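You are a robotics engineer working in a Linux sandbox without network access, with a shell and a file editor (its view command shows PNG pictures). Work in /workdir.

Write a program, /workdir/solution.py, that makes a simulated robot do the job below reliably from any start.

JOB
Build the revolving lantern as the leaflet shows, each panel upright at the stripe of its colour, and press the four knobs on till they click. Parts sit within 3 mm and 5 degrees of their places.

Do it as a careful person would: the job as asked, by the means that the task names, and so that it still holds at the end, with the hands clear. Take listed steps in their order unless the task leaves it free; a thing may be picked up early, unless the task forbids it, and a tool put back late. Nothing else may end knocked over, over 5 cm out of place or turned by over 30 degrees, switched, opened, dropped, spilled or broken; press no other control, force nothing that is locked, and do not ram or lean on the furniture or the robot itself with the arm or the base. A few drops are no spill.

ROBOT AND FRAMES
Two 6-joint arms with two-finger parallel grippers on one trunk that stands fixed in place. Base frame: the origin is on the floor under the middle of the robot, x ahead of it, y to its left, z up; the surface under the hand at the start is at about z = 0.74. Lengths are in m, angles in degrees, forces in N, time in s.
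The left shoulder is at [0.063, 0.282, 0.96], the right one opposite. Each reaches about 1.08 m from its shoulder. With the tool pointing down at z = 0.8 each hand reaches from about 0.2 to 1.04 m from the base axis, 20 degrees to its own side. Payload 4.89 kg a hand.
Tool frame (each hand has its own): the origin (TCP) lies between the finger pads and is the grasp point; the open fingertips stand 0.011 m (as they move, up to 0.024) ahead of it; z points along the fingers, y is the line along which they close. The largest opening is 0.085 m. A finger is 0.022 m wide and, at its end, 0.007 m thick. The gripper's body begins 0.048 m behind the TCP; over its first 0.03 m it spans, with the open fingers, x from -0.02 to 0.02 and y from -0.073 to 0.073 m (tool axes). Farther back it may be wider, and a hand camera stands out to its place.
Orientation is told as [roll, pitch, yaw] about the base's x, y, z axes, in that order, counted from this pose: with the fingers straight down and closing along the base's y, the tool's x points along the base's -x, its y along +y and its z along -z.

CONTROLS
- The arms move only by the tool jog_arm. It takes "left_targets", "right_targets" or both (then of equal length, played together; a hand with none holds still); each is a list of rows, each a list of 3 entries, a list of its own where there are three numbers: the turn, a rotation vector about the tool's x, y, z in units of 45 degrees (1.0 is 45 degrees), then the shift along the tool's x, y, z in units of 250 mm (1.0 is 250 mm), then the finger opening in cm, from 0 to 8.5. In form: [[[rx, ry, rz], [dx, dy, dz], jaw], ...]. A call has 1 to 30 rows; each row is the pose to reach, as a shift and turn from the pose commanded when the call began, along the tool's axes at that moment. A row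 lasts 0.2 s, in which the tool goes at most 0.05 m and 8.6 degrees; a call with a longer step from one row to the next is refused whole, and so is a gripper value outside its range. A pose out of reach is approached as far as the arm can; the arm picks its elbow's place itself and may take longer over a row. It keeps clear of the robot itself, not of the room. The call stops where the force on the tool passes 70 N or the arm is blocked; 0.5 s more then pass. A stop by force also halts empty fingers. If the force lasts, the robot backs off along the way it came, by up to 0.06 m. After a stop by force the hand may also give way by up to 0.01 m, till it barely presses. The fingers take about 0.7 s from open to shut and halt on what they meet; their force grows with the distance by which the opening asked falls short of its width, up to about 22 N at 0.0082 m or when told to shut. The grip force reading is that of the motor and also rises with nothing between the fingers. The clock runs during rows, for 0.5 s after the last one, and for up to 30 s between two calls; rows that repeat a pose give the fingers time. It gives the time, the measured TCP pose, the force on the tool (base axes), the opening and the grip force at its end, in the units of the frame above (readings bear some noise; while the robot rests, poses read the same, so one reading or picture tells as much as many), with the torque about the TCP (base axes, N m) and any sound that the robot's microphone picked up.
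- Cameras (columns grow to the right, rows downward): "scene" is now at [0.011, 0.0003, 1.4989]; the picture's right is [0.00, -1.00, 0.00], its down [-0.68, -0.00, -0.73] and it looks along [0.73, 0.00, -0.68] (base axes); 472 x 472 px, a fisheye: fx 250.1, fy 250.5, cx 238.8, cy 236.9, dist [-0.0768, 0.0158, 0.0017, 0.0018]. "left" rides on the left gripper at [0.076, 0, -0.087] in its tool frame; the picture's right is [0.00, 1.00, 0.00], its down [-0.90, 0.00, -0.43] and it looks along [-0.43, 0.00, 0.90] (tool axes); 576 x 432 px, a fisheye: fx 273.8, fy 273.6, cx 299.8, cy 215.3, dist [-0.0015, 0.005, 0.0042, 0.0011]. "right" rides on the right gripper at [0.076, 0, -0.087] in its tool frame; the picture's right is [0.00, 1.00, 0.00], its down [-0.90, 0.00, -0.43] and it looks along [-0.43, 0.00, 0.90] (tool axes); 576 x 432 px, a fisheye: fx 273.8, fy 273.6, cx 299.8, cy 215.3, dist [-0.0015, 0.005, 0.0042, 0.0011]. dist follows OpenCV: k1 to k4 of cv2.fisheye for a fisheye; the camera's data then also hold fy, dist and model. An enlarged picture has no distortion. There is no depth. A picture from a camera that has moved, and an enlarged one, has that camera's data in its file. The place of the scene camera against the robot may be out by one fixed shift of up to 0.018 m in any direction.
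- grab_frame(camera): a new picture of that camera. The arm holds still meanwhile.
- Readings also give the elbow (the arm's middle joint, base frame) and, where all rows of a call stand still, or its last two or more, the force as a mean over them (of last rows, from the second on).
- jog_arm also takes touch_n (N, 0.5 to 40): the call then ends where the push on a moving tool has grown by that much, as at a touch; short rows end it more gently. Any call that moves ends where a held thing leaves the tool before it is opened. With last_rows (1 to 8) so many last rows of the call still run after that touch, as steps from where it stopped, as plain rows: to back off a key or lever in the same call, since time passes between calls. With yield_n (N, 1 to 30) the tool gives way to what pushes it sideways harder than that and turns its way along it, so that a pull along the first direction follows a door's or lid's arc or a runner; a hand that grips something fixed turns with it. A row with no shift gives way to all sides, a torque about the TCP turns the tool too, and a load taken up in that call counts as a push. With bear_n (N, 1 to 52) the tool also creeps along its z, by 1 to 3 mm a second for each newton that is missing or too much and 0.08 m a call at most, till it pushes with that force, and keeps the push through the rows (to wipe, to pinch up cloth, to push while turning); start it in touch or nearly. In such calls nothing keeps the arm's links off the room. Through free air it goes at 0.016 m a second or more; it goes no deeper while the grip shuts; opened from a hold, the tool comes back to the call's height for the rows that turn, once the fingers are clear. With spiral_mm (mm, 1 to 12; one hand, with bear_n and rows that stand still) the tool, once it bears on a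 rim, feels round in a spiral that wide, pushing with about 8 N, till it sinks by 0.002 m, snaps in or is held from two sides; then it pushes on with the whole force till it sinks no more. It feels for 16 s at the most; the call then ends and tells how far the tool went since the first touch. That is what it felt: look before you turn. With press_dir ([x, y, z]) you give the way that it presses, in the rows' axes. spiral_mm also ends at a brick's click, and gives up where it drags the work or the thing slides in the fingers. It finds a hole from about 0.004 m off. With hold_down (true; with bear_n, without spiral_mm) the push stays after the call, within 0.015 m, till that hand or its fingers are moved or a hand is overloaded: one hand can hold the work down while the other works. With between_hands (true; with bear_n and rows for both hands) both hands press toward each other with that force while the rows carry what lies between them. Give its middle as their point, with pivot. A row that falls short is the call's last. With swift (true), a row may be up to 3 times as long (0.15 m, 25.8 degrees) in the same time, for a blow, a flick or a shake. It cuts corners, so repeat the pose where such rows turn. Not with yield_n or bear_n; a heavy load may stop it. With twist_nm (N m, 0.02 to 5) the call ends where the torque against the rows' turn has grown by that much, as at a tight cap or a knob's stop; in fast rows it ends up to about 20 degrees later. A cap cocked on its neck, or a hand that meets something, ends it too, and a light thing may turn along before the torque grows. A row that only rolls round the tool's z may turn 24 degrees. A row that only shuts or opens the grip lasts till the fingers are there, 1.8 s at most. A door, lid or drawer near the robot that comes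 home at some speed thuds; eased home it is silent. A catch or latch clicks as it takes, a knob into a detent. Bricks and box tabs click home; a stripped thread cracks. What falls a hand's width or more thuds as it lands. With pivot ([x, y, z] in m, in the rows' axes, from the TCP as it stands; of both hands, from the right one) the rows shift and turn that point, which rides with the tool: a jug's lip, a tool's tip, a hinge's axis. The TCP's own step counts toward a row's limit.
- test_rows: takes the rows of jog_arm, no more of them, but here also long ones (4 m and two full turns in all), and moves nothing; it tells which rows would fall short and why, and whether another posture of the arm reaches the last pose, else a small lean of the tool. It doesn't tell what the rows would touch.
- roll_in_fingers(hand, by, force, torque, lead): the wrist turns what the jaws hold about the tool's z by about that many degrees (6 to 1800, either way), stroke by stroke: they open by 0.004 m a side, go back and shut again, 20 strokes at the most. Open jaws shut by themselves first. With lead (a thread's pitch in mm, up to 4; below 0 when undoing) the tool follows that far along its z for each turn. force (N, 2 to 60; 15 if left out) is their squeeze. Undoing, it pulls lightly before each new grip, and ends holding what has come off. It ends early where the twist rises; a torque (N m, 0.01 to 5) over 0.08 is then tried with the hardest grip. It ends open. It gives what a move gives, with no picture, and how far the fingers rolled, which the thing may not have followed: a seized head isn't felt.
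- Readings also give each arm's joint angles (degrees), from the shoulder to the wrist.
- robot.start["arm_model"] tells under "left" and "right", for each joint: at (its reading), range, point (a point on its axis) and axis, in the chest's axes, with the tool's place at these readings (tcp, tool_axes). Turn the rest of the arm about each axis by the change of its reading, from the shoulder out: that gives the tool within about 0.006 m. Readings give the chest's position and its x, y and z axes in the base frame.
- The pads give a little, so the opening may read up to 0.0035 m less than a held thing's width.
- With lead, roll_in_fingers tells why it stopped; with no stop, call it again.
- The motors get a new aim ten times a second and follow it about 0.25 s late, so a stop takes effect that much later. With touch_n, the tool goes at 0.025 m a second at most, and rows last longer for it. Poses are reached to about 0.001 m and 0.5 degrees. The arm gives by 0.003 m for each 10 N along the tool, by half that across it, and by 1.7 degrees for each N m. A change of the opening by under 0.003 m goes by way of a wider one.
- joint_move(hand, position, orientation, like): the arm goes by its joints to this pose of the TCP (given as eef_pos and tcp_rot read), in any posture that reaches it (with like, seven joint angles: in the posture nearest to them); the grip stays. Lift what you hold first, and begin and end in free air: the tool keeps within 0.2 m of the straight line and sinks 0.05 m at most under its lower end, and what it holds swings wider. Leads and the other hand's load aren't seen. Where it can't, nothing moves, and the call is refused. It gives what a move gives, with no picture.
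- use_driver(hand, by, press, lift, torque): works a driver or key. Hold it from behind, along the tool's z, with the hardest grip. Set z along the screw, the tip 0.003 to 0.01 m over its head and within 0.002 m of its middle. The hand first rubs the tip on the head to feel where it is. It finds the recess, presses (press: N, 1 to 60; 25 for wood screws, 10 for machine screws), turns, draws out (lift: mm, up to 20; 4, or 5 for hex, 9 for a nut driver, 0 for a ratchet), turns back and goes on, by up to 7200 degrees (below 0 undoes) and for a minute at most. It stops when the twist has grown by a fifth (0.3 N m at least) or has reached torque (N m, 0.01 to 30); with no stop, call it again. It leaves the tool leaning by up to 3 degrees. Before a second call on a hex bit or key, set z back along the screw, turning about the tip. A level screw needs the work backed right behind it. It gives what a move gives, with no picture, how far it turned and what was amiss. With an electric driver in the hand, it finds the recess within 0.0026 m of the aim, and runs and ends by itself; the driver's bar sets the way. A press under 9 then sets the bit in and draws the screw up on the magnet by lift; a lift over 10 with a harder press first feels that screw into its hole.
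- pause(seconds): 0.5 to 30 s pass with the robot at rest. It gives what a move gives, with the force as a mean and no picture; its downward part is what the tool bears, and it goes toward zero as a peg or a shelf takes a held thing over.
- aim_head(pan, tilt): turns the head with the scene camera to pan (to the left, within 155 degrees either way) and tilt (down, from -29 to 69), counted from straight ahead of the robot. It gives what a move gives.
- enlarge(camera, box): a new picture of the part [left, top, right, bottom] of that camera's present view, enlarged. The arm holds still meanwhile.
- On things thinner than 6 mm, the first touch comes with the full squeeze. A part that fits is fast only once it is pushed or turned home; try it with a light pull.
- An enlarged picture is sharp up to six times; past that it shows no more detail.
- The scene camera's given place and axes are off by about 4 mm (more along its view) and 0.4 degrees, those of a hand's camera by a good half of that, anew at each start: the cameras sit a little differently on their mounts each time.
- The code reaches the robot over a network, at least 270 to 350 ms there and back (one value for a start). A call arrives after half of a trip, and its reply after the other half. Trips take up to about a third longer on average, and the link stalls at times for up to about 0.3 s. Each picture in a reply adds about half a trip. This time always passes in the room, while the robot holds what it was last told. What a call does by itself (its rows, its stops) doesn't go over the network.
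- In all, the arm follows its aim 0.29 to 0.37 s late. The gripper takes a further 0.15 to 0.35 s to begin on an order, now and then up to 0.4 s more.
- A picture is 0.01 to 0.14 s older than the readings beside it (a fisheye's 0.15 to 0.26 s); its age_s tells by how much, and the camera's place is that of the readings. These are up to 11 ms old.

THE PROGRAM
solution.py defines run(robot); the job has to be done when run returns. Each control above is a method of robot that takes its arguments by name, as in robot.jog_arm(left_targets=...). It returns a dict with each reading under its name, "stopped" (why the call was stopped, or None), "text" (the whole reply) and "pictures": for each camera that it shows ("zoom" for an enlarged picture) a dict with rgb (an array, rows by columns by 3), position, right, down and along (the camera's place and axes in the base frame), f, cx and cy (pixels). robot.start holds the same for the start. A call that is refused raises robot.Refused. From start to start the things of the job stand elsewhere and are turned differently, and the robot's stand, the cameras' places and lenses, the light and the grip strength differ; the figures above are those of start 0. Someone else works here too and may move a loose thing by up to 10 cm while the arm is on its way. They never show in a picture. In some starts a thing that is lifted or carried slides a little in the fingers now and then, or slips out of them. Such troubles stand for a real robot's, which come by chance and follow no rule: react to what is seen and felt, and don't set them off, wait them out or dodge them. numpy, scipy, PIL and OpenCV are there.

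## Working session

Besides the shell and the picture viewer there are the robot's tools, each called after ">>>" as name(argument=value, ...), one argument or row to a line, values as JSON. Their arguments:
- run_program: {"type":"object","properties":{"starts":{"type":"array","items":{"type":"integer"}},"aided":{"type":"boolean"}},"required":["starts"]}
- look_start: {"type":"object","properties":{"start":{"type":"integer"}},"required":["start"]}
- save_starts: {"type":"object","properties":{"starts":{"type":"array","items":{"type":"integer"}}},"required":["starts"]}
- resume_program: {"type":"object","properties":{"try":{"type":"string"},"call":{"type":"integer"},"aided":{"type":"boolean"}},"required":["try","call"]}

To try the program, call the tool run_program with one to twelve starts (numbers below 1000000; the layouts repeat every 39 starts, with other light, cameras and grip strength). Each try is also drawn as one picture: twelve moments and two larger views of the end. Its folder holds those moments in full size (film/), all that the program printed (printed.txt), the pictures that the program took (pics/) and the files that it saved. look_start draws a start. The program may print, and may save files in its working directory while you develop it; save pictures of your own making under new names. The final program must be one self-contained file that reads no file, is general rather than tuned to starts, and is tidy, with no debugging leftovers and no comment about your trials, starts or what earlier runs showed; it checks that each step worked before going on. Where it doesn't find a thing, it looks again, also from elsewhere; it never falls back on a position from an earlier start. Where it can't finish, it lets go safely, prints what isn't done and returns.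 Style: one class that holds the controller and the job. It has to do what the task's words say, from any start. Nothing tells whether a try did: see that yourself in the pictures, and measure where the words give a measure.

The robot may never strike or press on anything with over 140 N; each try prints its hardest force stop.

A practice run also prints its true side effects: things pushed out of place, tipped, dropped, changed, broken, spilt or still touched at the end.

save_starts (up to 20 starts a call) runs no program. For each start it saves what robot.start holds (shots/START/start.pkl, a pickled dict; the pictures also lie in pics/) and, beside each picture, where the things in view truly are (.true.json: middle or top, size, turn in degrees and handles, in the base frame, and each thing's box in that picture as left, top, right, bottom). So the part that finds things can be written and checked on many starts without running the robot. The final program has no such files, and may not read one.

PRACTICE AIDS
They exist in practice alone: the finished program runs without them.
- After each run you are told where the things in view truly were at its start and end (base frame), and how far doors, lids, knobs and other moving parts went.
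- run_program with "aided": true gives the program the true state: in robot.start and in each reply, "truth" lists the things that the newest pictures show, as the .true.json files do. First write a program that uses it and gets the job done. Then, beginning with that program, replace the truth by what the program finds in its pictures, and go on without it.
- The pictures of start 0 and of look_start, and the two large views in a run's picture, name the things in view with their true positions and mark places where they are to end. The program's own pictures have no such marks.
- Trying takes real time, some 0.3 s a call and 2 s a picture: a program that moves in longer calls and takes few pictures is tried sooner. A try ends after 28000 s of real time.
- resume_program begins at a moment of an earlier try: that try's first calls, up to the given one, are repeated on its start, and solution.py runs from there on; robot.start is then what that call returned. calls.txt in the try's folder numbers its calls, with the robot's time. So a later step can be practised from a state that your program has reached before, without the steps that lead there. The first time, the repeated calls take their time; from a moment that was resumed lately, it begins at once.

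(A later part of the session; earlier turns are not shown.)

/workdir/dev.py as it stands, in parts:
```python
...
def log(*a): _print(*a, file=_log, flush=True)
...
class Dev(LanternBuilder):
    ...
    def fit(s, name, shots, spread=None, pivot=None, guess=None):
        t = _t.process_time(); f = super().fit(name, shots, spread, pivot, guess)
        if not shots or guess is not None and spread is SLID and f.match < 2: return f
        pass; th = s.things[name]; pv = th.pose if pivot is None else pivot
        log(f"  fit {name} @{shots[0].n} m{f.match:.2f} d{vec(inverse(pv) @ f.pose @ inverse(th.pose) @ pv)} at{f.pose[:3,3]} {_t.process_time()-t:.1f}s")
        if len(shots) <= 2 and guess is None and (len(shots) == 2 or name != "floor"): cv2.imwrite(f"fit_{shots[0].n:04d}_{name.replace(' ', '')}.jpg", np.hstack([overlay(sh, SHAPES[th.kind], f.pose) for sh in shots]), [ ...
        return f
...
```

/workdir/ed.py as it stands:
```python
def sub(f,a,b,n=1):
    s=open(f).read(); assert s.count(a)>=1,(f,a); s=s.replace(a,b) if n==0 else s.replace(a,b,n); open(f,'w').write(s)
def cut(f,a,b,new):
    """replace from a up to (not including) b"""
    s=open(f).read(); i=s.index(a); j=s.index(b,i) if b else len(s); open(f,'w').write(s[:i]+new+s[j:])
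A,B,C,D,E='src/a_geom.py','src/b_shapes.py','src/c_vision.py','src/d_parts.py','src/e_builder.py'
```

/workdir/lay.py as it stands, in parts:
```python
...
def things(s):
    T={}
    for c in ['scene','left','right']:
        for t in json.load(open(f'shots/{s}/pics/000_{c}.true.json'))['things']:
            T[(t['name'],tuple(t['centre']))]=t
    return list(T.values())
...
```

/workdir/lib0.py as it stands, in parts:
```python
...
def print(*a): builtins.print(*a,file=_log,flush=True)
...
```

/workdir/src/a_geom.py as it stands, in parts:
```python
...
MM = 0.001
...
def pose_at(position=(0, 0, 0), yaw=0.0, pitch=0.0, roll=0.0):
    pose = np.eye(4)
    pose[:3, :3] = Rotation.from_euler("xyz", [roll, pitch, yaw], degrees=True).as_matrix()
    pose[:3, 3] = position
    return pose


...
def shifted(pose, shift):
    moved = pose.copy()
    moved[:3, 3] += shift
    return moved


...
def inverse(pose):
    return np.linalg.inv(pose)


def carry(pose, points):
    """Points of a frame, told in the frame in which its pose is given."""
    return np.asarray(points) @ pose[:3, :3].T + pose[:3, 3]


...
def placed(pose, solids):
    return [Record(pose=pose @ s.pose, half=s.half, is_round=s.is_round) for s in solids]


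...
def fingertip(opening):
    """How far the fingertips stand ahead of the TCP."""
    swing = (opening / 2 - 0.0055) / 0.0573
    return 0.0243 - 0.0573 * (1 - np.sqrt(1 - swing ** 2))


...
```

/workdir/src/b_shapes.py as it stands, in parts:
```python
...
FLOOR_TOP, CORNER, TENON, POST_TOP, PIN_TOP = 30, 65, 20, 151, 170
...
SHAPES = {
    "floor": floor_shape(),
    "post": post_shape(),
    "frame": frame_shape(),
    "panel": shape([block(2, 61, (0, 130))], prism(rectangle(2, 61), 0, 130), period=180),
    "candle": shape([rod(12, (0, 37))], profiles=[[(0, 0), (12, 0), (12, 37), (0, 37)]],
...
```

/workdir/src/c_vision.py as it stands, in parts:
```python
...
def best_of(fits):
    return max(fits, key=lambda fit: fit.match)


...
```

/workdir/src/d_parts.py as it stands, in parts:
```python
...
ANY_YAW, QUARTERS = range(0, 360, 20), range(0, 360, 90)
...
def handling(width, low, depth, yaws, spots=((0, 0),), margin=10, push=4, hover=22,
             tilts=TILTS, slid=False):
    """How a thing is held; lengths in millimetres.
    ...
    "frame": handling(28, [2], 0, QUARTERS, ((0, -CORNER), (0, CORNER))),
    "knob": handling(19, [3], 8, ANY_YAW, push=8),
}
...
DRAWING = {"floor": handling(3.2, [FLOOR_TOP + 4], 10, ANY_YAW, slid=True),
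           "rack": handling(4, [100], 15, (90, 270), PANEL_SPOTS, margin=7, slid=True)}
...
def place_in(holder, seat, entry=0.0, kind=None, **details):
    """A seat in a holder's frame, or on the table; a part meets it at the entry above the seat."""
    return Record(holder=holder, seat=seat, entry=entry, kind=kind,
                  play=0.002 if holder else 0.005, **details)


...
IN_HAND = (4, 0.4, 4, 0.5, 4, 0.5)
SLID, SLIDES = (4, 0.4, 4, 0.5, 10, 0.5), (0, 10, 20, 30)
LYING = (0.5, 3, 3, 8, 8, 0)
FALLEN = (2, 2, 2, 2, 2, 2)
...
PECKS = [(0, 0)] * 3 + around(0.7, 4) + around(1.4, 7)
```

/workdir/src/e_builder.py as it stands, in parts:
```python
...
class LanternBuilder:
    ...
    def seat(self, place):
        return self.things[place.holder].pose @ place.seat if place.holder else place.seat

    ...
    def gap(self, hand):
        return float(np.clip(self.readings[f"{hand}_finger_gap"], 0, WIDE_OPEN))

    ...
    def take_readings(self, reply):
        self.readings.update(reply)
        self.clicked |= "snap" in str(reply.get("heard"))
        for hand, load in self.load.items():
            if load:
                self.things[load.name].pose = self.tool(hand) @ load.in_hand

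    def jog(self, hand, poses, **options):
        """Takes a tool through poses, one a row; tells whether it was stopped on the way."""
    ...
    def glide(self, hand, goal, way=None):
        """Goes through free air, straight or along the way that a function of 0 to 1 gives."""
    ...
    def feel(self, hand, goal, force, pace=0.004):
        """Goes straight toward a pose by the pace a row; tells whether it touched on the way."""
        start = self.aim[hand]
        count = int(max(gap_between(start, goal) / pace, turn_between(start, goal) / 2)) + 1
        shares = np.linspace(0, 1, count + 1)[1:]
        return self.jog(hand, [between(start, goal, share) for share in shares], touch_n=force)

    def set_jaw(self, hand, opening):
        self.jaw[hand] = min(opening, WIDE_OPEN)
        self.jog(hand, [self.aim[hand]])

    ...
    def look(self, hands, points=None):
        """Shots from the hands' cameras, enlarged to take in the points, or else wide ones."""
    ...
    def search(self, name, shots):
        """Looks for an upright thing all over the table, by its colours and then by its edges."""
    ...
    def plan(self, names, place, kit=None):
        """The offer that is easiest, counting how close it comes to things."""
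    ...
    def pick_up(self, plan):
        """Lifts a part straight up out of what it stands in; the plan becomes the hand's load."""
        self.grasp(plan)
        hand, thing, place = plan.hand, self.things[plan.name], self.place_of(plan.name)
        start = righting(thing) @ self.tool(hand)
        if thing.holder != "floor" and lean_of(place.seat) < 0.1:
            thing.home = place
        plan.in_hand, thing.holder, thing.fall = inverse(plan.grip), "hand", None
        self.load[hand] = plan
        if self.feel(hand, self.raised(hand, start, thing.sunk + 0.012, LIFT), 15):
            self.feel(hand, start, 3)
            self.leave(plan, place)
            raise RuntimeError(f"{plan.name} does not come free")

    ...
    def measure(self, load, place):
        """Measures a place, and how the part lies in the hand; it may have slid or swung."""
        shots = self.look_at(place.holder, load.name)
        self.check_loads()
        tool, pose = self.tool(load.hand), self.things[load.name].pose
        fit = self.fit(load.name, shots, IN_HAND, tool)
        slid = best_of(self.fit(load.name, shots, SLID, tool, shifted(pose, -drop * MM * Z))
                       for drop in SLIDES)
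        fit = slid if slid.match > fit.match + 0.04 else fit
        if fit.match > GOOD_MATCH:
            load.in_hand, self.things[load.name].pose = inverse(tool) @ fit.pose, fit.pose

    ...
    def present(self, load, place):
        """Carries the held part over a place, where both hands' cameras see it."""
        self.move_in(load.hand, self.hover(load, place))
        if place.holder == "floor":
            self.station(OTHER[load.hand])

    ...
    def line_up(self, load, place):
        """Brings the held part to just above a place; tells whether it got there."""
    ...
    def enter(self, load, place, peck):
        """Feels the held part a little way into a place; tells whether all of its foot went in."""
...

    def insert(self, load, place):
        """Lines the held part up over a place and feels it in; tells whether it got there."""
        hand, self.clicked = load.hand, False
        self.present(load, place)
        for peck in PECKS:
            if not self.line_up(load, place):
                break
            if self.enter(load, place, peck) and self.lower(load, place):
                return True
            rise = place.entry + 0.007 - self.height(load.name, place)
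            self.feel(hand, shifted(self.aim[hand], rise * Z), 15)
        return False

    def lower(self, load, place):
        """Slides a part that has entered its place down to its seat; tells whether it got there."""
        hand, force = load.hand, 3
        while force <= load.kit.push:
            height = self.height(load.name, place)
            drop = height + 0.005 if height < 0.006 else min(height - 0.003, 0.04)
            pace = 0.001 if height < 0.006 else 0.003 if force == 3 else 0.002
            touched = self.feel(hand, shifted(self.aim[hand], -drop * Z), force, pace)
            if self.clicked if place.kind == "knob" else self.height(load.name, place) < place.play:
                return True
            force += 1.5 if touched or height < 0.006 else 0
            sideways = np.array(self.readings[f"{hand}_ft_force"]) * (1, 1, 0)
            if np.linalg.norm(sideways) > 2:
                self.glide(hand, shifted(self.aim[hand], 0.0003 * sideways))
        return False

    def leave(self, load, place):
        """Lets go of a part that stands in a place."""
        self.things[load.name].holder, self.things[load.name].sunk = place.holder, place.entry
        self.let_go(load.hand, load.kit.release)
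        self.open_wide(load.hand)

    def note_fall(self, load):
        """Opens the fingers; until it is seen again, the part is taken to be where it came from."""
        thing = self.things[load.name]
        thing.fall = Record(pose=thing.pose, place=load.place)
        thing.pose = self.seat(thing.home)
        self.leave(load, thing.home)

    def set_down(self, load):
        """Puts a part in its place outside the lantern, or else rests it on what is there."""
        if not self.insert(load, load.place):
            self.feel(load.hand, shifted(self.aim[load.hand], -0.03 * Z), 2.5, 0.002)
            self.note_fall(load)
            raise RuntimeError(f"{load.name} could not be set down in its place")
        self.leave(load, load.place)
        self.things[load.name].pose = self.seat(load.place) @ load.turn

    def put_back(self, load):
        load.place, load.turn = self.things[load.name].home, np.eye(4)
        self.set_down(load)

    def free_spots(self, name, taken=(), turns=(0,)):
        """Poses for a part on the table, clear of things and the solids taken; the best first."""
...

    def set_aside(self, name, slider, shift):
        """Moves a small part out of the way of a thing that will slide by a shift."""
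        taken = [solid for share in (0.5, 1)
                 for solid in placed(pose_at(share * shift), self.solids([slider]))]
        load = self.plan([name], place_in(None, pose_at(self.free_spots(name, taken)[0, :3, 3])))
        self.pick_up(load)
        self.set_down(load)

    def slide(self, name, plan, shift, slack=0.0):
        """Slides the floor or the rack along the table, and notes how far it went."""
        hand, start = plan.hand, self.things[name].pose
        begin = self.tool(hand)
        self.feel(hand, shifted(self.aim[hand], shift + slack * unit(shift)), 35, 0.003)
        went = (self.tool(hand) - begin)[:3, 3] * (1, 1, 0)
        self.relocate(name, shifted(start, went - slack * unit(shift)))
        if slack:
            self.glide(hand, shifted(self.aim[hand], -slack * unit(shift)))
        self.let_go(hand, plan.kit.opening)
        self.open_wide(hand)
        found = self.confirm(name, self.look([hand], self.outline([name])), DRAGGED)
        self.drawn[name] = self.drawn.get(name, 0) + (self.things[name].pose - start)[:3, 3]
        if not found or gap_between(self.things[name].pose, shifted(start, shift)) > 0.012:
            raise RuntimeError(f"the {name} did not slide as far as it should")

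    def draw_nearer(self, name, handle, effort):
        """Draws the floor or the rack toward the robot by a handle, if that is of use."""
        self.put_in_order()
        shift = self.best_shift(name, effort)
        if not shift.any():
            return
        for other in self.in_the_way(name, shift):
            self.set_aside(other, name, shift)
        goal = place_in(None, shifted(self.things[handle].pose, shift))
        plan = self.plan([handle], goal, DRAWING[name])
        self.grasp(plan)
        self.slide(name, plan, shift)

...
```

```bash
cd /workdir && cat > t44.py <<'EOF'
import glob,re
for f in sorted(glob.glob('runs/*/log.txt')):
    L=[l for l in open(f).read().split('\n')]
    for i,l in enumerate(L):
        if l.startswith('PRINT Setback') and 'slipped' in l:
            js=[x for x in L[max(0,i-14):i] if x.startswith('   j')]
            g=[(re.search(r' g([\d.]+)',x)[1], re.search(r'p\[.*?, .*?, (.*?)\]',x)[1], 'S' if 'STOP' in x else '', 'thud' if 'thud' in x else '', re.search(r' n(\d+)',x)[1],re.search(r' t([\d.]+)',x)[1]) for x in js[-6:-2]]
            print(f[5:-8],l[15:-29],' | '.join(f"{a[:6]} z{b[:5]} n{e} {c}{d}" for a,b,c,d,e,t in g), round(float(g[1][5])-float(g[0][5]),1))
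EOF
python t44.py; grep -h -B1 -A1 "STOP.*\(left the\|leaves\|slip\|lost\)" runs/*/log.txt | head -3 | cut -c1-260
```

```text
022_start13 panel  0.0177 z0.933 n3  | 0.0177 z0.877 n15  | 0.0177 z0.874 n4  | 0.004 z0.874 n1  3.9
022_start3 fram 0.0486 z0.822 n3  | 0.0486 z0.771 n15  | 0.0486 z0.768 n3  | 0.028 z0.768 n1  4.0
022_start5 panel  0.0183 z0.947 n1  | 0.0183 z0.932 n3  | 0.0183 z0.876 n15  | 0.0183 z0.873 n3  1.6
030_start14 candl 0.0276 z0.821 n3  | 0.0 z0.821 n1  | 0.0319 z0.821 n1  | 0.0319 z0.855 n9  1.9
030_start14 post  0.0224 z0.947 n3  | 0.0001 z0.947 n1  | 0.0258 z0.947 n1  | 0.0258 z0.981 n9  1.8
030_start14 panel  0.0079 z0.904 n3  | 0.0003 z0.904 n1  | 0.0121 z0.904 n1  | 0.0121 z0.939 n9  1.6
030_start14 panel  0.0082 z0.915 n3  | 0.0001 z0.915 n1  | 0.0119 z0.915 n1  | 0.0119 z0.949 n9  1.7
030_start14 panel  0.0081 z0.926 n3  | 0.0003 z0.926 n1  | 0.012 z0.926 n1  | 0.012 z0.961 n9  1.7
030_start14 panel  0.0078 z0.924 n3  | 0.0001 z0.924 n1  | 0.0121 z0.924 n1  | 0.0121 z0.959 n9  1.4
030_start14 knob  0.0228 z0.825 n3  | 0.0 z0.825 n1  | 0.0268 z0.825 n1  | 0.0268 z0.860 n9  1.7
030_start14 knob  0.0232 z0.827 n3  | 0.0002 z0.827 n1  | 0.0268 z0.827 n1  | 0.0268 z0.863 n9  1.7
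030_start14 knob  0.0231 z0.826 n3  | 0.0001 z0.826 n1  | 0.027 z0.826 n1  | 0.027 z0.861 n9  1.6
030_start14 knob  0.0231 z0.821 n3  | 0.0001 z0.821 n1  | 0.0266 z0.821 n1  | 0.0266 z0.856 n9  1.6
030_start16 candl 0.0286 z0.830 n3  | 0.0 z0.830 n1  | 0.0321 z0.830 n1  | 0.0321 z0.864 n9  1.8
030_start16 post  0.0219 z0.940 n3  | 0.0001 z0.945 n1  | 0.026 z0.945 n1  | 0.026 z0.974 n9  1.6
030_start16 panel  0.0083 z0.934 n3  | 0.0 z0.934 n1  | 0.0121 z0.934 n1  | 0.0121 z0.969 n9  1.6
030_start16 panel  0.0079 z0.913 n3  | 0.0001 z0.913 n1  | 0.0121 z0.913 n1  | 0.0121 z0.947 n9  1.6
030_start16 panel  0.0081 z0.931 n3  | 0.0002 z0.931 n1  | 0.0121 z0.931 n1  | 0.0121 z0.965 n9  1.6
030_start16 panel  0.0078 z0.932 n3  | 0.0 z0.932 n1  | 0.012 z0.932 n1  | 0.012 z0.967 n9  1.5
030_start16 knob  0.0227 z0.819 n3  | 0.0001 z0.819 n1  | 0.0267 z0.819 n1  | 0.0267 z0.853 n9  1.7
030_start18 candl 0.0286 z0.841 n3  | 0.0 z0.841 n1  | 0.0322 z0.841 n1  | 0.0322 z0.876 n9  1.8
030_start18 post  0.022 z0.959 n3  | 0.0 z0.959 n1  | 0.0259 z0.959 n1  | 0.0259 z0.994 n9  1.6
030_start18 panel  0.0083 z0.929 n3  | 0.0 z0.929 n1  | 0.012 z0.929 n1  | 0.012 z0.965 n9  1.4
030_start18 panel  0.0083 z0.922 n3  | 0.0001 z0.922 n1  | 0.0122 z0.922 n1  | 0.0122 z0.955 n9  1.3
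030_start18 panel  0.0079 z0.932 n3  | 0.0 z0.932 n1  | 0.0118 z0.932 n1  | 0.0118 z0.966 n9  1.7
030_start18 panel  0.0081 z0.920 n3  | 0.0 z0.920 n1  | 0.0121 z0.920 n1  | 0.0121 z0.955 n9  1.6
030_start18 knob  0.0227 z0.800 n3  | 0.0 z0.800 n1  | 0.0268 z0.800 n1  | 0.0268 z0.834 n9  1.6
030_start18 knob  0.0237 z0.811 n3  | 0.0 z0.811 n1  | 0.0268 z0.811 n1  | 0.0268 z0.846 n9  1.6
030_start18 knob  0.0236 z0.821 n3  | 0.0 z0.821 n1  | 0.0271 z0.821 n1  | 0.0271 z0.855 n9  1.8
030_start18 knob  0.0229 z0.800 n3  | 0.0 z0.800 n1  | 0.0268 z0.800 n1  | 0.0268 z0.835 n9  1.7
030_start5 candl 0.0285 z0.846 n3  | 0.0001 z0.846 n1  | 0.0318 z0.846 n1  | 0.0318 z0.880 n9  1.7
030_start5 post  0.0221 z0.960 n3  | 0.0 z0.960 n1  | 0.026 z0.960 n1  | 0.026 z0.994 n9  1.6
030_start5 panel  0.0082 z0.925 n3  | 0.0 z0.925 n1  | 0.0118 z0.925 n1  | 0.0118 z0.960 n9  1.5
030_start5 panel  0.008 z0.909 n3  | 0.0002 z0.909 n1  | 0.0118 z0.909 n1  | 0.0118 z0.944 n9  1.6
030_start5 panel  0.0079 z0.937 n3  | 0.0 z0.937 n1  | 0.012 z0.937 n1  | 0.012 z0.972 n9  1.4
030_start5 panel  0.0077 z0.934 n3  | 0.0 z0.934 n1  | 0.012 z0.934 n1  | 0.012 z0.968 n9  1.5
030_start5 knob  0.023 z0.829 n3  | 0.0 z0.829 n1  | 0.0266 z0.829 n1  | 0.0266 z0.863 n9  1.7
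034_start17 panel  0.0042 z0.875 n1  | 0.0003 z0.945 n18  | 0.0119 z0.945 n1  | 0.0119 z0.981 n9  4.5
037_start20 fram 0.0282 z0.765 n1  | 0.0 z0.827 n19 S | 0.0361 z0.828 n1  | 0.0361 z0.862 n9  4.5
038_start20 panel  0.0039 z0.896 n1  | 0.0 z0.930 n20 S | 0.0122 z0.930 n1  | 0.0122 z0.965 n9  3.0
041_start8 post  0.0178 z1.102 n9  | 0.0001 z1.103 n19 Sthud | 0.0262 z1.103 n1  | 0.0262 z1.137 n9  2.7
042_start1 knob  0.0186 z0.838 n19  | 0.0 z0.846 n19 S | 0.0267 z0.846 n1  | 0.0267 z0.881 n9  4.5
043_start61 panel  0.0041 z0.872 n1  | 0.0001 z0.919 n19 S | 0.012 z0.919 n1  | 0.012 z0.954 n9  3.7
043_start67 fram 0.0282 z0.763 n1  | 0.0002 z0.794 n18 S | 0.0362 z0.794 n1  | 0.0362 z0.83 n9  2.8
044_start50 post  0.0179 z0.893 n1  | 0.0056 z0.965 n18  | 0.0262 z0.965 n1 thud | 0.0262 z0.998 n9 thud 4.6
044_start84 knob  0.0191 z0.768 n1  | 0.0003 z0.816 n18 S | 0.0269 z0.817 n1  | 0.0269 z0.852 n9  3.6
  route left 3 legs 0.2s
   j365 t877.6 l n10  p[0.7048, 0.2559, 1.0571] r[3.7, -9.8, -77.2] F[0.5, 0.3, -0.1] T[-0.01, 0.03, -0.01] g0.0002  STOP stopped in row 9 (left hand): the held thing left the tool; the commanded pose is now the measured one
PRINT Setback: panel 0 slipped out of the fingers.
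```

```bash
cd /workdir && n=$(grep -n "== MOUNT blue-red knob" runs/044_start41/log.txt | head -1 | cut -d: -f1); sed -n "$((n+10)),$((n+62))p" runs/044_start41/log.txt | grep -v "fit floor\|route\|NOTE" | sed 's/ T\[.*\] g/ g/; s/STOP.*/STOP/; s/ r\[[^]]*\]//; s/ t[0-9.]* l / /; s/.touch_n.: //' | cut -c1-120 | head -36; echo ...; n=$(grep -n "== SHOVE floor" runs/044_start41/log.txt | head -1 | cut -d: -f1); sed -n "$((n-26)),$((n-1))p" runs/044_start41/log.txt | grep -v "fit floor\|route\|NOTE" | sed 's/ T\[.*\] g/ g/; s/STOP.*/STOP/; s/ r\[[^]]*\]//; s/ t[0-9.]* l / /; s/.touch_n.: //' | cut -c1-120
```

```text
   j662 n1  p[0.8656, 0.2249, 0.7692] F[0.7, 0.6, 0.1] g0.0189  
   j663 n19 {15} p[0.8652, 0.2247, 0.8418] F[0.1, 0.4, 0.9] g0.0189  
   j664 n8  p[0.8658, 0.2248, 0.9906] F[0.2, 0.3, -0.2] g0.0189  
   j665 n16  p[0.6632, -0.0362, 0.9921] F[0.5, 0.1, 0.7] g0.0189  
  fit knob 2 @667 m0.78 d[-0.37, -0.26, -0.22, 0.09, -0.51, 0.0] at[ 0.6636 -0.0366  0.9652] 0.4s
  inhand [-2.49, -0.21, 0.78, 0.1, 3.57, 0.01]
   j669 n3  p[0.6606, -0.0351, 0.9932] F[-0.2, 0.3, 0.5] g0.0189  
   j670 n10 {3} p[0.6594, -0.0353, 0.9565] F[0.6, 0.4, 0.1] g0.0189  
  fit knob 2 @672 m0.76 d[-3.17, -0.05, 3.33, -0.0, 3.91, 0.01] at[ 0.6631 -0.0368  0.9254] 0.4s
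  inhand [-1.94, -0.07, 1.92, 0.01, 2.92, 0.0]
   j674 n3  p[0.6572, -0.0341, 0.9537] F[0.3, 0.9, 0.2] g0.0189  
   j675 n8 {2.5} p[0.6577, -0.0342, 0.946] F[-0.6, -0.3, -0.8] g0.0189  
   j676 n9 {3} p[0.6577, -0.034, 0.9412] F[-1.0, 0.1, 1.5] g0.0189  STOP
   j677 n5 {4.5} p[0.6578, -0.0341, 0.941] F[-0.2, -0.5, 0.9] g0.0189  STOP
   j678 n4 {6.0} p[0.6574, -0.0339, 0.941] F[0.3, 0.4, 1.8] g0.0189  STOP
   j679 n4 {7.5} p[0.6579, -0.0342, 0.9407] F[0.0, -0.6, 7.9] g0.0189  
   j680 n5 {15} p[0.6579, -0.0345, 0.9537] F[-0.4, 0.3, -0.6] g0.0189  
  fit knob 2 @682 m0.79 d[-0.18, 0.06, -0.42, -0.01, 1.03, -0.01] at[ 0.6619 -0.0363  0.9246] 0.4s
  inhand [-0.18, 0.06, -0.42, -0.01, 1.03, -0.01]
   j684 n11 {15} p[0.6576, -0.0343, 0.9942] F[-0.1, -0.6, -0.2] g0.0189  
   j685 n10 {3} p[0.6579, -0.0346, 0.9568] F[-1.0, 0.0, 0.0] g0.0189  
  fit knob 2 @687 m0.78 d[0.19, -0.02, 0.11, 0.04, -0.71, -0.0] at[ 0.6625 -0.0362  0.9277] 0.4s
  inhand [0.19, -0.02, 0.11, 0.04, -0.71, -0.0]
   j689 n3  p[0.6588, -0.0344, 0.9529] F[0.1, -0.7, -0.1] g0.0189  
   j690 n8 {2.5} p[0.6584, -0.0333, 0.945] F[0.0, -0.1, 0.0] g0.0189  
   j691 n9 {3} p[0.6584, -0.0337, 0.9411] F[-0.2, -0.7, 1.1] g0.0189  STOP
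   j692 n5 {4.5} p[0.6587, -0.034, 0.941] F[-0.1, -0.9, 1.2] g0.0189  STOP
   j693 n5 {6.0} p[0.6582, -0.0344, 0.9409] F[-0.5, -0.5, 1.6] g0.0189  STOP
   j694 n5 {7.5} p[0.6586, -0.0339, 0.9406] F[-0.8, -0.2, 6.5] g0.0189  
   j695 n5 {15} p[0.6578, -0.0342, 0.9538] F[0.3, 0.7, -0.3] g0.0189  
  fit knob 2 @697 m0.78 d[-0.22, -0.03, 0.18, 0.04, 0.59, -0.0] at[ 0.6621 -0.036   0.9245] 0.5s
  inhand [0.19, -0.05, 0.24, 0.03, -0.42, 0.0]
   j699 n11 {15} p[0.6587, -0.0341, 0.9939] F[-0.3, -0.5, -0.3] g0.0189  
   j700 n10 {3} p[0.6582, -0.0335, 0.9575] F[-0.5, 0.1, -0.1] g0.0189  
...
  fit knob 2 @773 m0.81 d[0.35, -0.02, -0.55, 0.05, -0.38, -0.0] at[ 0.6612 -0.0365  0.9245] 0.3s
  inhand [1.27, -0.05, -0.95, 0.05, -1.9, 0.0]
   j775 n11 {15} p[0.6567, -0.0344, 0.9945] F[0.0, 1.2, 0.1] g0.0189  
   j776 n10 {3} p[0.6582, -0.0345, 0.957] F[0.2, 0.2, -0.3] g0.0189  
  fit knob 2 @778 m0.76 d[0.06, -0.01, 0.19, 0.02, 0.21, -0.0] at[ 0.6618 -0.036   0.9283] 0.3s
  inhand [0.06, -0.01, 0.19, 0.02, 0.21, -0.0]
   j780 n3  p[0.6604, -0.0343, 0.9532] F[0.2, 0.7, -1.5] g0.0189  
   j781 n8 {2.5} p[0.6593, -0.0343, 0.9452] F[0.4, -0.6, 0.7] g0.0189  
   j782 n9 {3} p[0.6597, -0.0345, 0.941] F[0.5, -0.9, 1.4] g0.0189  STOP
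   j783 n5 {4.5} p[0.6598, -0.0347, 0.9409] F[0.1, -0.3, 0.5] g0.0189  STOP
   j784 n5 {6.0} p[0.66, -0.0344, 0.9409] F[-0.2, 0.5, 1.1] g0.0189  STOP
   j785 n5 {7.5} p[0.6599, -0.0347, 0.9399] F[-1.3, 0.6, 0.3] g0.0189 {'heard': 'snap'} STOP
   j786 n1  p[0.6599, -0.0348, 0.9399] F[-0.6, -1.0, -0.3] g0.0272  
   j787 n9 {8} p[0.6559, -0.0328, 0.975] F[0.0, -0.8, -0.9] g0.0272  
   j788 n4  p[0.6522, -0.0317, 1.0156] F[0.0, -0.1, 0.6] g0.0272  
   j789 n1  p[0.6522, -0.0317, 1.0155] F[1.3, 0.6, 0.2] g0.0852  
  fit knob 2 @791 m0.83 d[-0.99, -0.15, 2.04, 0.5, -0.8, 0.0] at[ 0.6627 -0.0355  0.9131] 0.3s
 VERIFY knob 2 True [0.46, 0.15, 0.51, 0.16, -0.8, -40.23]
```

```bash
cd /workdir && n=$(grep -n "== DRAW floor" runs/044_start50/log.txt | head -1 | cut -d: -f1); sed -n "$((n+1)),$((n+36))p" runs/044_start50/log.txt | grep -v "fit floor\|route\|NOTE" | sed 's/ T\[.*\] g/ g/; s/STOP.*/STOP/; s/ t[0-9.]* \([lr]\) / \1 /; s/.touch_n.: //; s/ F\[.*, \(.*\)\] g/ F\1 g/' | cut -c1-120 | sed -n 7,28p
```

```text
  fit knob 3 @117 m0.96 d[-0.12, 1.06, 0.0, 0.0, 0.0, 0.0] at[0.6952 0.0706 0.7402] 0.2s
   j118 r n1  p[0.6956, 0.0703, 0.8416] r[-0.1, -0.1, 20.1] F0.8 g0.039  
   j119 r n3  p[0.6953, 0.07, 0.8267] r[-0.1, -0.1, 20.1] F-0.5 g0.039  
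   j120 r n15 {5} p[0.6957, 0.0693, 0.7711] r[-0.1, -0.1, 20.1] F-0.5 g0.039  
   j121 r n4 {3} p[0.6955, 0.0699, 0.7673] r[-0.1, -0.1, 20.1] F0.9 g0.039  
   j122 r n1  p[0.6955, 0.0699, 0.7674] r[-0.1, -0.1, 20.1] F0.2 g0.0187  
   j123 r n19 {15} p[0.6959, 0.0689, 0.8394] r[-0.1, -0.1, 20.1] F0.5 g0.0166  
   j124 r n11  p[0.796, -0.1114, 0.8095] r[-0.1, 0.0, 0.1] F0.4 g0.0166  
  fit knob 3 @126 m0.41 d[2.6, -0.11, -9.44, 0.03, 1.12, -0.01] at[ 0.7929 -0.1114  0.7919] 0.4s
  inhand [0.0, 0.0, 0.0, 0.0, 0.0, 0.0]
   j128 r n9 {3} p[0.7961, -0.1107, 0.7747] r[-0.1, 0.0, 0.1] F-0.2 g0.0166  
  fit knob 3 @130 m0.41 d[0.72, 0.06, -4.18, -0.04, 0.58, 0.0] at[ 0.7951 -0.1107  0.7516] 0.5s
  inhand [0.0, 0.0, 0.0, 0.0, 0.0, 0.0]
   j132 r n3  p[0.7962, -0.1106, 0.771] r[-0.1, 0.0, 0.1] F0.7 g0.0166  
   j133 r n9 {2.5} p[0.7955, -0.1103, 0.763] r[-0.1, 0.0, 0.1] F-0.2 g0.016  STOP
   j134 r n1 {3} p[0.7956, -0.1105, 0.763] r[-0.1, 0.0, 0.1] F0.4 g0.016  
   j135 r n1  p[0.7957, -0.1106, 0.7636] r[0.0, 0.0, 0.1] F2.3 g0.0271  
   j136 r n9 {8} p[0.7959, -0.1099, 0.7973] r[-0.1, 0.0, 0.1] F0.7 g0.0271  
   j137 r n4  p[0.7952, -0.1097, 0.838] r[-0.1, 0.0, 0.1] F-0.5 g0.0271  
   j138 r n1  p[0.7953, -0.1097, 0.8378] r[-0.1, 0.0, 0.1] F0.0 g0.0849  
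 plan ['floor'] ('floor', 'left', array([-20., -30.,   0.]), array([-0.0067,  0.0024,  0.0604]), 0, np.float64(0.0)) 2.3
   j139 r n8  p[0.7964, -0.1123, 0.9741] r[-0.1, 0.0, 0.1] F0.3 g0.0849  
```

```bash
cd /workdir && cat > t45.py <<'EOF'
import glob,re,numpy as np
rows=[]
for f in sorted(glob.glob('runs/04[34]*/log.txt')+glob.glob('runs/034*/log.txt')):
    txt=open(f).read()
    for blk in txt.split('== ')[1:]:
        h=blk.split('\n')[0]
        if not h.startswith('MOUNT') or 'knob' not in h: continue
        ih=[eval(x) for x in re.findall(r'inhand (\[.*\])',blk)]
        if not ih: continue
        ms=[float(x) for x in re.findall(r'fit knob . @\d+ m([\d.]+)',blk)]
        T=[float(x) for x in re.findall(r"touch_n': ([\d.]+)\}.*STOP",blk)]
        gs=[float(x) for x in re.findall(r"touch_n': 15\}.* g([\d.]+)",blk)]
        rows.append((np.sum(ih[:2],0),ms[:3],T,f[5:-8],gs[:1]))
t=np.array([r[0] for r in rows]); print(len(t),'sd',t.std(0).round(2),'approach m',np.percentile([r[1][0] for r in rows],[0,5,50]),'inhand m',np.percentile([r[1][1] for r in rows],[0,5,50]))
for r in rows:
    if abs(r[0][4])>2.5 or abs(r[0][2])>2 or len(r[2])>1: print(r[3],r[0].round(1),r[1],r[2][:5],r[4])
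EOF
python t45.py
```

```text
103 sd [2.02 0.44 1.45 0.22 2.66 0.02] approach m [0.92 0.96 1.  ] inhand m [0.67  0.791 0.88 ]
034_start13 [ 1.9 -0.4 -1.7  0.1 -2.9  0. ] [0.98, 0.91, 0.88] [3.0] [0.0189]
034_start13 [ 1.2  0.1 -1.6 -0.  -4.1  0. ] [1.0, 0.79, 0.85] [3.0] [0.0189]
034_start13 [ 0.5  0.1  0.8 -0.1 -2.7  0. ] [1.0, 0.94, 0.94] [3.0] [0.0184]
034_start17 [ 3.1 -0.6 -1.5  0.2 -3.  -0. ] [0.98, 0.82, 0.85] [3.0] [0.019]
034_start17 [ 1.1 -0.5 -2.2  0.2 -4.5  0. ] [1.0, 0.86, 0.87] [3.0] [0.0189]
034_start17 [-1.4 -0.5  1.9  0.2  4.1 -0. ] [1.0, 0.91, 0.86] [3.0] [0.0184]
034_start40 [-0.8 -0.7  2.2  0.3  2.9  0. ] [1.0, 0.95, 0.92] [3.0] [0.0189]
034_start42 [ 2.2  0.3 -2.5 -0.1 -3.3  0. ] [1.0, 0.89, 0.85] [3.0] [0.0185]
034_start42 [ 2.3  0.  -0.7  0.  -5.   0. ] [0.98, 0.84, 0.83] [3.0] [0.0186]
034_start42 [ 1.5  0.4 -1.8 -0.2 -2.8  0. ] [0.98, 0.94, 0.86] [3.0] [0.0185]
034_start42 [ 2.1  0.3 -3.1 -0.2 -3.4  0. ] [1.0, 0.86, 0.88] [3.0] [0.0187]
034_start45 [ 5.  -0.2 -0.8  0.  -2.9 -0. ] [1.0, 0.88, 0.85] [3.0] [0.019]
034_start45 [ 3.3  0.2 -0.2 -0.  -4.4  0. ] [0.98, 0.8, 0.79] [3.0] [0.0189]
034_start45 [ 1.1  0.1 -2.  -0.1 -2.7  0. ] [1.0, 0.82, 0.87] [3.0] [0.019]
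034_start45 [-1.9 -0.4  0.5  0.2  3.6  0. ] [1.0, 0.89, 0.89] [3.0] [0.0188]
034_start47 [ 0.4 -0.7 -1.6  0.4 -4.   0. ] [1.0, 0.84, 0.84] [3.0] [0.0187]
034_start49 [ 0.3  0.7 -1.  -0.3 -2.6  0. ] [0.98, 0.93, 0.96] [3.0] [0.0186]
034_start49 [-1.7  0.7  2.2 -0.5  2.8  0. ] [0.98, 0.9, 0.86] [3.0] [0.0188]
034_start51 [ 1.9 -0.2 -0.7  0.1 -4.2  0. ] [1.0, 0.81, 0.77] [3.0] [0.0185]
034_start51 [ 0.9 -0.2 -1.3  0.2 -2.5  0. ] [1.0, 0.95, 0.88] [3.0] [0.0189]
034_start54 [ 0.2  0.4 -1.2 -0.2 -2.6  0. ] [1.0, 0.86, 0.84] [3.0] [0.0189]
034_start54 [-1.2  0.8  1.1 -0.4  4.8  0. ] [1.0, 0.89, 0.87] [3.0] [0.0185]
034_start54 [ 2.8  0.2 -2.8 -0.3 -1.9  0. ] [1.0, 0.89, 0.91] [3.0] [0.0189]
034_start58 [ 2.2 -0.2 -2.8  0.  -2.4  0. ] [0.96, 0.9, 0.83] [3.0] [0.0189]
034_start58 [ 2.6  0.1 -0.8 -0.  -4.1  0. ] [1.0, 0.8, 0.79] [3.0] [0.0188]
034_start58 [ 2.1  0.1 -2.9 -0.  -4.8  0. ] [1.0, 0.88, 0.93] [3.0] [0.0186]
034_start58 [ 2.6  0.  -2.1  0.  -2.5  0. ] [1.0, 0.91, 0.89] [3.0] [0.0184]
043_start59 [ 1.1  0.4 -1.1 -0.2 -3.5  0. ] [1.0, 0.88, 0.88] [3.0] [0.0187]
043_start59 [-0.8  1.1  0.4 -0.6 -3.  -0. ] [0.94, 0.92, 0.87] [3.0] [0.0183]
043_start59 [-1.8  0.6  0.7 -0.3  3.2 -0. ] [0.92, 0.86, 0.88] [3.0] [0.0189]
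043_start60 [ 3.   0.  -3.1  0.  -2.8 -0. ] [1.0, 0.9, 0.85] [3.0] [0.0189]
043_start60 [ 1.3  0.4  1.5 -0.3 -2.7  0. ] [1.0, 0.89, 0.87] [3.0] [0.0188]
043_start61 [-0.3  0.6 -1.7 -0.3 -4.2 -0. ] [1.0, 0.86, 0.87] [3.0] [0.0183]
043_start61 [ 1.7  0.7 -1.  -0.3 -3.1  0. ] [0.96, 0.94, 0.91] [3.0] [0.0187]
043_start61 [-2.4  0.6  1.3 -0.3  3.8 -0. ] [1.0, 0.93, 0.94] [3.0] [0.0184]
043_start62 [ 0.6 -0.3 -0.9  0.1 -4.1  0. ] [1.0, 0.88, 0.82] [3.0] [0.0188]
043_start62 [ 0.7 -0.4 -1.6  0.1 -5.3  0. ] [1.0, 0.82, 0.8] [3.0, 4.5, 6.0, 7.5] [0.0187]
043_start62 [ 0.5 -0.2 -0.5 -0.  -3.   0. ] [1.0, 0.79, 0.9] [3.0] [0.0183]
043_start64 [ 1.4 -0.1  1.6 -0.  -3.9  0. ] [1.0, 0.78, 0.81] [3.0] [0.0188]
043_start64 [-1.9 -0.1  2.2  0.2  4.   0. ] [0.98, 0.76, 0.73] [3.0] [0.019]
043_start64 [-2.8 -0.1  1.6  0.1  4.1  0. ] [0.98, 0.88, 0.83] [3.0] [0.0187]
043_start65 [ 3.8 -0.4 -1.7  0.2 -2.6 -0. ] [1.0, 0.83, 0.83] [3.0] [0.0187]
043_start65 [ 0.3 -0.1 -0.2 -0.  -3.6  0. ] [1.0, 0.86, 0.87] [3.0] [0.0186]
043_start66 [ 3.1  0.1  0.1 -0.  -3.5  0. ] [1.0, 0.83, 0.73] [3.0] [0.0189]
043_start66 [-0.2  0.4 -0.6 -0.2 -3.5 -0. ] [1.0, 0.89, 0.84] [3.0] [0.0184]
043_start66 [ 2.   0.6 -0.5 -0.4 -2.9  0. ] [1.0, 0.9, 0.93] [3.0] [0.0182]
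043_start67 [ 4.4  1.2  0.4 -0.6 -3.1  0.1] [1.0, 0.88, 0.88] [3.0] [0.0184]
043_start67 [ 1.3  0.9 -2.2 -0.5 -0.2  0. ] [0.98, 0.9, 0.93] [3.0] [0.0184]
044_start41 [ 1.9 -0.3 -0.2  0.2 -3.5 -0. ] [0.98, 0.83, 0.84] [3.0] [0.0189]
044_start41 [-4.4 -0.3  2.7  0.1  6.5  0. ] [0.98, 0.78, 0.76] [3.0, 4.5, 6.0, 3.0, 4.5] [0.0189]
044_start43 [ 3.4  0.4 -0.4 -0.1 -2.7  0. ] [1.0, 0.87, 0.82] [3.0] [0.0184]
044_start43 [ 1.9  0.4 -2.9 -0.2 -4.8  0. ] [1.0, 0.83, 0.84] [3.0] [0.0187]
044_start43 [ 1.   0.6 -0.8 -0.2 -2.7  0. ] [1.0, 0.9, 0.87] [3.0] [0.0187]
044_start46 [ 4.1  0.3 -0.7 -0.2 -2.7  0. ] [1.0, 0.87, 0.82] [3.0] [0.0186]
044_start46 [-4.2  0.   1.9  0.   4.7  0. ] [1.0, 0.85, 0.78] [3.0] [0.0182]
044_start46 [-2.3  0.2 -2.4 -0.1  2.4 -0. ] [1.0, 0.97, 0.81] [3.0] [0.019]
044_start84 [ 0.9  0.1  0.8 -0.  -2.9  0. ] [0.98, 0.84, 0.81] [3.0] [0.0187]
044_start84 [ 1.9  0.2  0.8 -0.  -3.1  0. ] [1.0, 0.87, 0.87] [3.0] [0.0189]
044_start84 [-3.   0.3  1.1 -0.2  2.6 -0. ] [0.98, 0.87, 0.84] [3.0] [0.0188]
044_start87 [ 1.9 -0.  -0.2  0.1 -3.6  0. ] [1.0, 0.85, 0.83] [3.0] [0.0183]
044_start87 [-1.6 -0.2  1.6  0.   4.3 -0. ] [1.0, 0.96, 0.82] [3.0] [0.0187]
044_start93 [ 1.4  0.4 -1.7 -0.2 -2.9 -0. ] [1.0, 0.84, 0.77] [3.0] [0.0187]
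044_start93 [-3.6  0.6  4.5 -0.3  3.  -0. ] [1.0, 0.86, 0.78] [3.0, 4.5, 6.0, 7.5, 3.0] [0.0187]
044_start93 [ 1.8  0.5 -2.1 -0.3 -2.8  0. ] [1.0, 0.9, 0.86] [3.0] [0.0189]
044_start97 [ 1.2  0.7 -0.3 -0.4 -2.8  0. ] [1.0, 0.84, 0.87] [3.0] [0.0188]
044_start97 [-5.4  0.7  3.  -0.4  2.1 -0. ] [1.0, 0.87, 0.85] [3.0] [0.0184]
044_start97 [ 2.8  0.5 -1.5 -0.2 -3.1  0. ] [0.98, 0.87, 0.89] [3.0] [0.0185]
```

```bash
cd /workdir && python - <<'EOF'
from ed import *
# a post that is caught by its pin
sub(E,'''        for hand, load in self.load.items():
            if load and self.gap(hand) < 0.4 * load.kit.width:
                self.note_fall(load)
                raise RuntimeError(f"{load.name} slipped out of the fingers")
''','''        """Notes a part that has left the fingers, or a post that now hangs in them by its pin."""
        for hand, load in self.load.items():
            if not load or self.gap(hand) > 0.5 * load.kit.width:
                continue
            thing, tool = self.things[load.name], self.tool(hand)
            if thing.kind != "post" or self.gap(hand) < 0.003:
                self.note_fall(load)
                raise RuntimeError(f"{load.name} slipped out of the fingers")
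            tips = carry(tool, fingertip(self.gap(hand)) * Z)
            drop = (carry(thing.pose, POST_TOP * MM * Z) - tips)[2] + 0.008
            if drop > 0.02:
                thing.pose = shifted(thing.pose, -drop * Z)
                load.in_hand = inverse(tool) @ thing.pose
''')
sub(E,'''        plan.in_hand, thing.holder, thing.fall = inverse(plan.grip), "hand", None
        self.load[hand] = plan
''','''        thing.holder, thing.fall = "hand", None
        plan.in_hand, plan.gap, self.load[hand] = inverse(plan.grip), self.gap(hand), plan
''')
cut(E,'    def insert(self, load, place):','            if self.enter(load, place, peck)','''    def may_go_to(self, load, place):
        """A part that has slid until the fingers hold it by a thinner end is not built in."""
        return place.holder != "floor" or self.gap(load.hand) > load.gap - 0.0012

    def insert(self, load, place):
        """Lines the held part up over a place and feels it in; tells whether it got there."""
        hand, self.clicked = load.hand, False
        if self.may_go_to(load, place):
            self.present(load, place)
        for peck in PECKS:
            if not self.may_go_to(load, place) or not self.line_up(load, place):
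                break
''')
cut(E,'    def lower(self, load, place):','    def leave(','''    def lower(self, load, place):
        """Slides a part that has entered its place down to its seat; tells whether it got there.

        A knob that is on its pin but does not click is let loose for a moment, to sit straight.
        """
        hand, force = load.hand, 3
        while force <= load.kit.push:
            height = self.height(load.name, place)
            if height < 0.006:
                drop, pace = height + 0.003 + 0.0007 * force, 0.001
            else:
                drop, pace = min(height - 0.003, 0.04), 0.003 if force == 3 else 0.002
            touched = self.feel(hand, shifted(self.aim[hand], -drop * Z), force, pace)
            left = self.height(load.name, place)
            if self.clicked if place.kind == "knob" else left < place.play:
                return True
            force += 1.5 if touched or height < 0.006 else 0
            sideways = np.array(self.readings[f"{hand}_ft_force"]) * (1, 1, 0)
            if np.linalg.norm(sideways) > 2:
                self.glide(hand, shifted(self.aim[hand], 0.0003 * sideways))
            if place.kind == "knob" and force == 6 and left < 0.003:
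                self.set_jaw(hand, load.kit.release)
                self.set_jaw(hand, 0)
        return self.clicked

''')
sub(D,'"knob": handling(19, [3], 8, ANY_YAW, push=8),','"knob": handling(19, [3], 8, ANY_YAW, push=12),')
sub(E,'''        fit = self.fit(load.name, shots, IN_HAND, tool)
        slid = best_of(self.fit(load.name, shots, SLID, tool, shifted(pose, -drop * MM * Z))
                       for drop in SLIDES)
''','''        shows = ROUND if self.things[load.name].kind == "knob" else 1
        fit = self.fit(load.name, shots, IN_HAND * shows, tool)
        slid = best_of(self.fit(load.name, shots, SLID * shows, tool, shifted(pose, -drop * MM * Z))
                       for drop in SLIDES)
''')
sub(D,'''LYING = (0.5''','''ROUND = np.array([1, 1, 1, 1, 0, 1])  # a knob does not show how it leans between the fingers
LYING = (0.5''')
# what is put on the table is looked at again
sub(E,'''        self.leave(load, load.place)
        self.things[load.name].pose = self.seat(load.place) @ load.turn
''','''        self.leave(load, load.place)
        thing = self.things[load.name]
        thing.pose = self.seat(load.place) @ load.turn
        if not thing.holder:
            thing.fall = Record(pose=thing.pose, place=load.place)
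''')
sub(E,'''        """Puts a part in its place outside the lantern, or else rests it on what is there."""
''','''        """Puts a part in its place outside the lantern, or else rests it on what is there.

        Unless it is in a holder it may topple, so it is marked for another look.
        """
''')
sub(E,'''            self.set_down(load)
            thing.fall = Record(pose=thing.pose, place=load.place)
        raise''','''            self.set_down(load)
        raise''')
cut(E,'    def set_aside(self, name, slider, shift):','        load = self.plan([name], place_in(None, pose_at(self.free','''    def set_aside(self, name):
        """Moves a small part out of the lanes in which the floor and the rack may be drawn."""
        taken = [solid for slider, length in product(DRAWING, (0.08, 0.16))
                 for solid in placed(self.things[slider].pose @ pose_at((-length, 0, 0)),
                                     SHAPES[slider].solids)]
''')
sub(E,'self.set_aside(other, name, shift)','self.set_aside(other)')
sub(E,'shifted(start, shift)) > 0.012:','shifted(start, shift)) > 0.02:')
sub('dev.py','guess is not None and spread is SLID and f.match < 2','guess is not None and pivot is not None and len(shots) == 2 and spread is not FALLEN')
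sub('dev.py','''        if not shots or guess''','''        if guess is not None and name != 'floor' and len(shots) > 2 and s.things[name].fall: return f
        if not shots or guess''')
EOF
grep -n "def draw_nearer" -A16 src/e_builder.py; grep -n "def mount" -A24 src/e_builder.py | tail -12
```

```text
898:    def draw_nearer(self, name, handle, effort):
899-        """Draws the floor or the rack toward the robot by a handle, if that is of use."""
900-        self.put_in_order()
901-        shift = self.best_shift(name, effort)
902-        if not shift.any():
903-            return
904-        for other in self.in_the_way(name, shift):
905-            self.set_aside(other)
906-        goal = place_in(None, shifted(self.things[handle].pose, shift))
907-        plan = self.plan([handle], goal, DRAWING[name])
908-        self.grasp(plan)
909-        self.slide(name, plan, shift)
910-
911-    def ease(self, name, pose, rise):
912-        """The effort of the easiest grip on a part at a pose, for the hand on the part's side."""
913-        thing = self.things[name]
914-        stances = self.stances(hand_for(thing.pose[:3, 3]), HANDLING[thing.kind], pose, rise)
979-            self.pick_up(load)
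980-        if not self.insert(load, place):
981-            self.put_back(load)
982-            raise RuntimeError(f"{load.name} does not go into its place")
983-        self.leave(load, place)
984-        if not self.check_in(load.name, place):
985-            raise RuntimeError(f"{load.name} does not sit in its place")
986-
987-    def attempt(self, step, *arguments):
988-        """Tries a step a few times, and looks over the whole table after each setback."""
989-        for count in range(ATTEMPTS):
990-            try:
```

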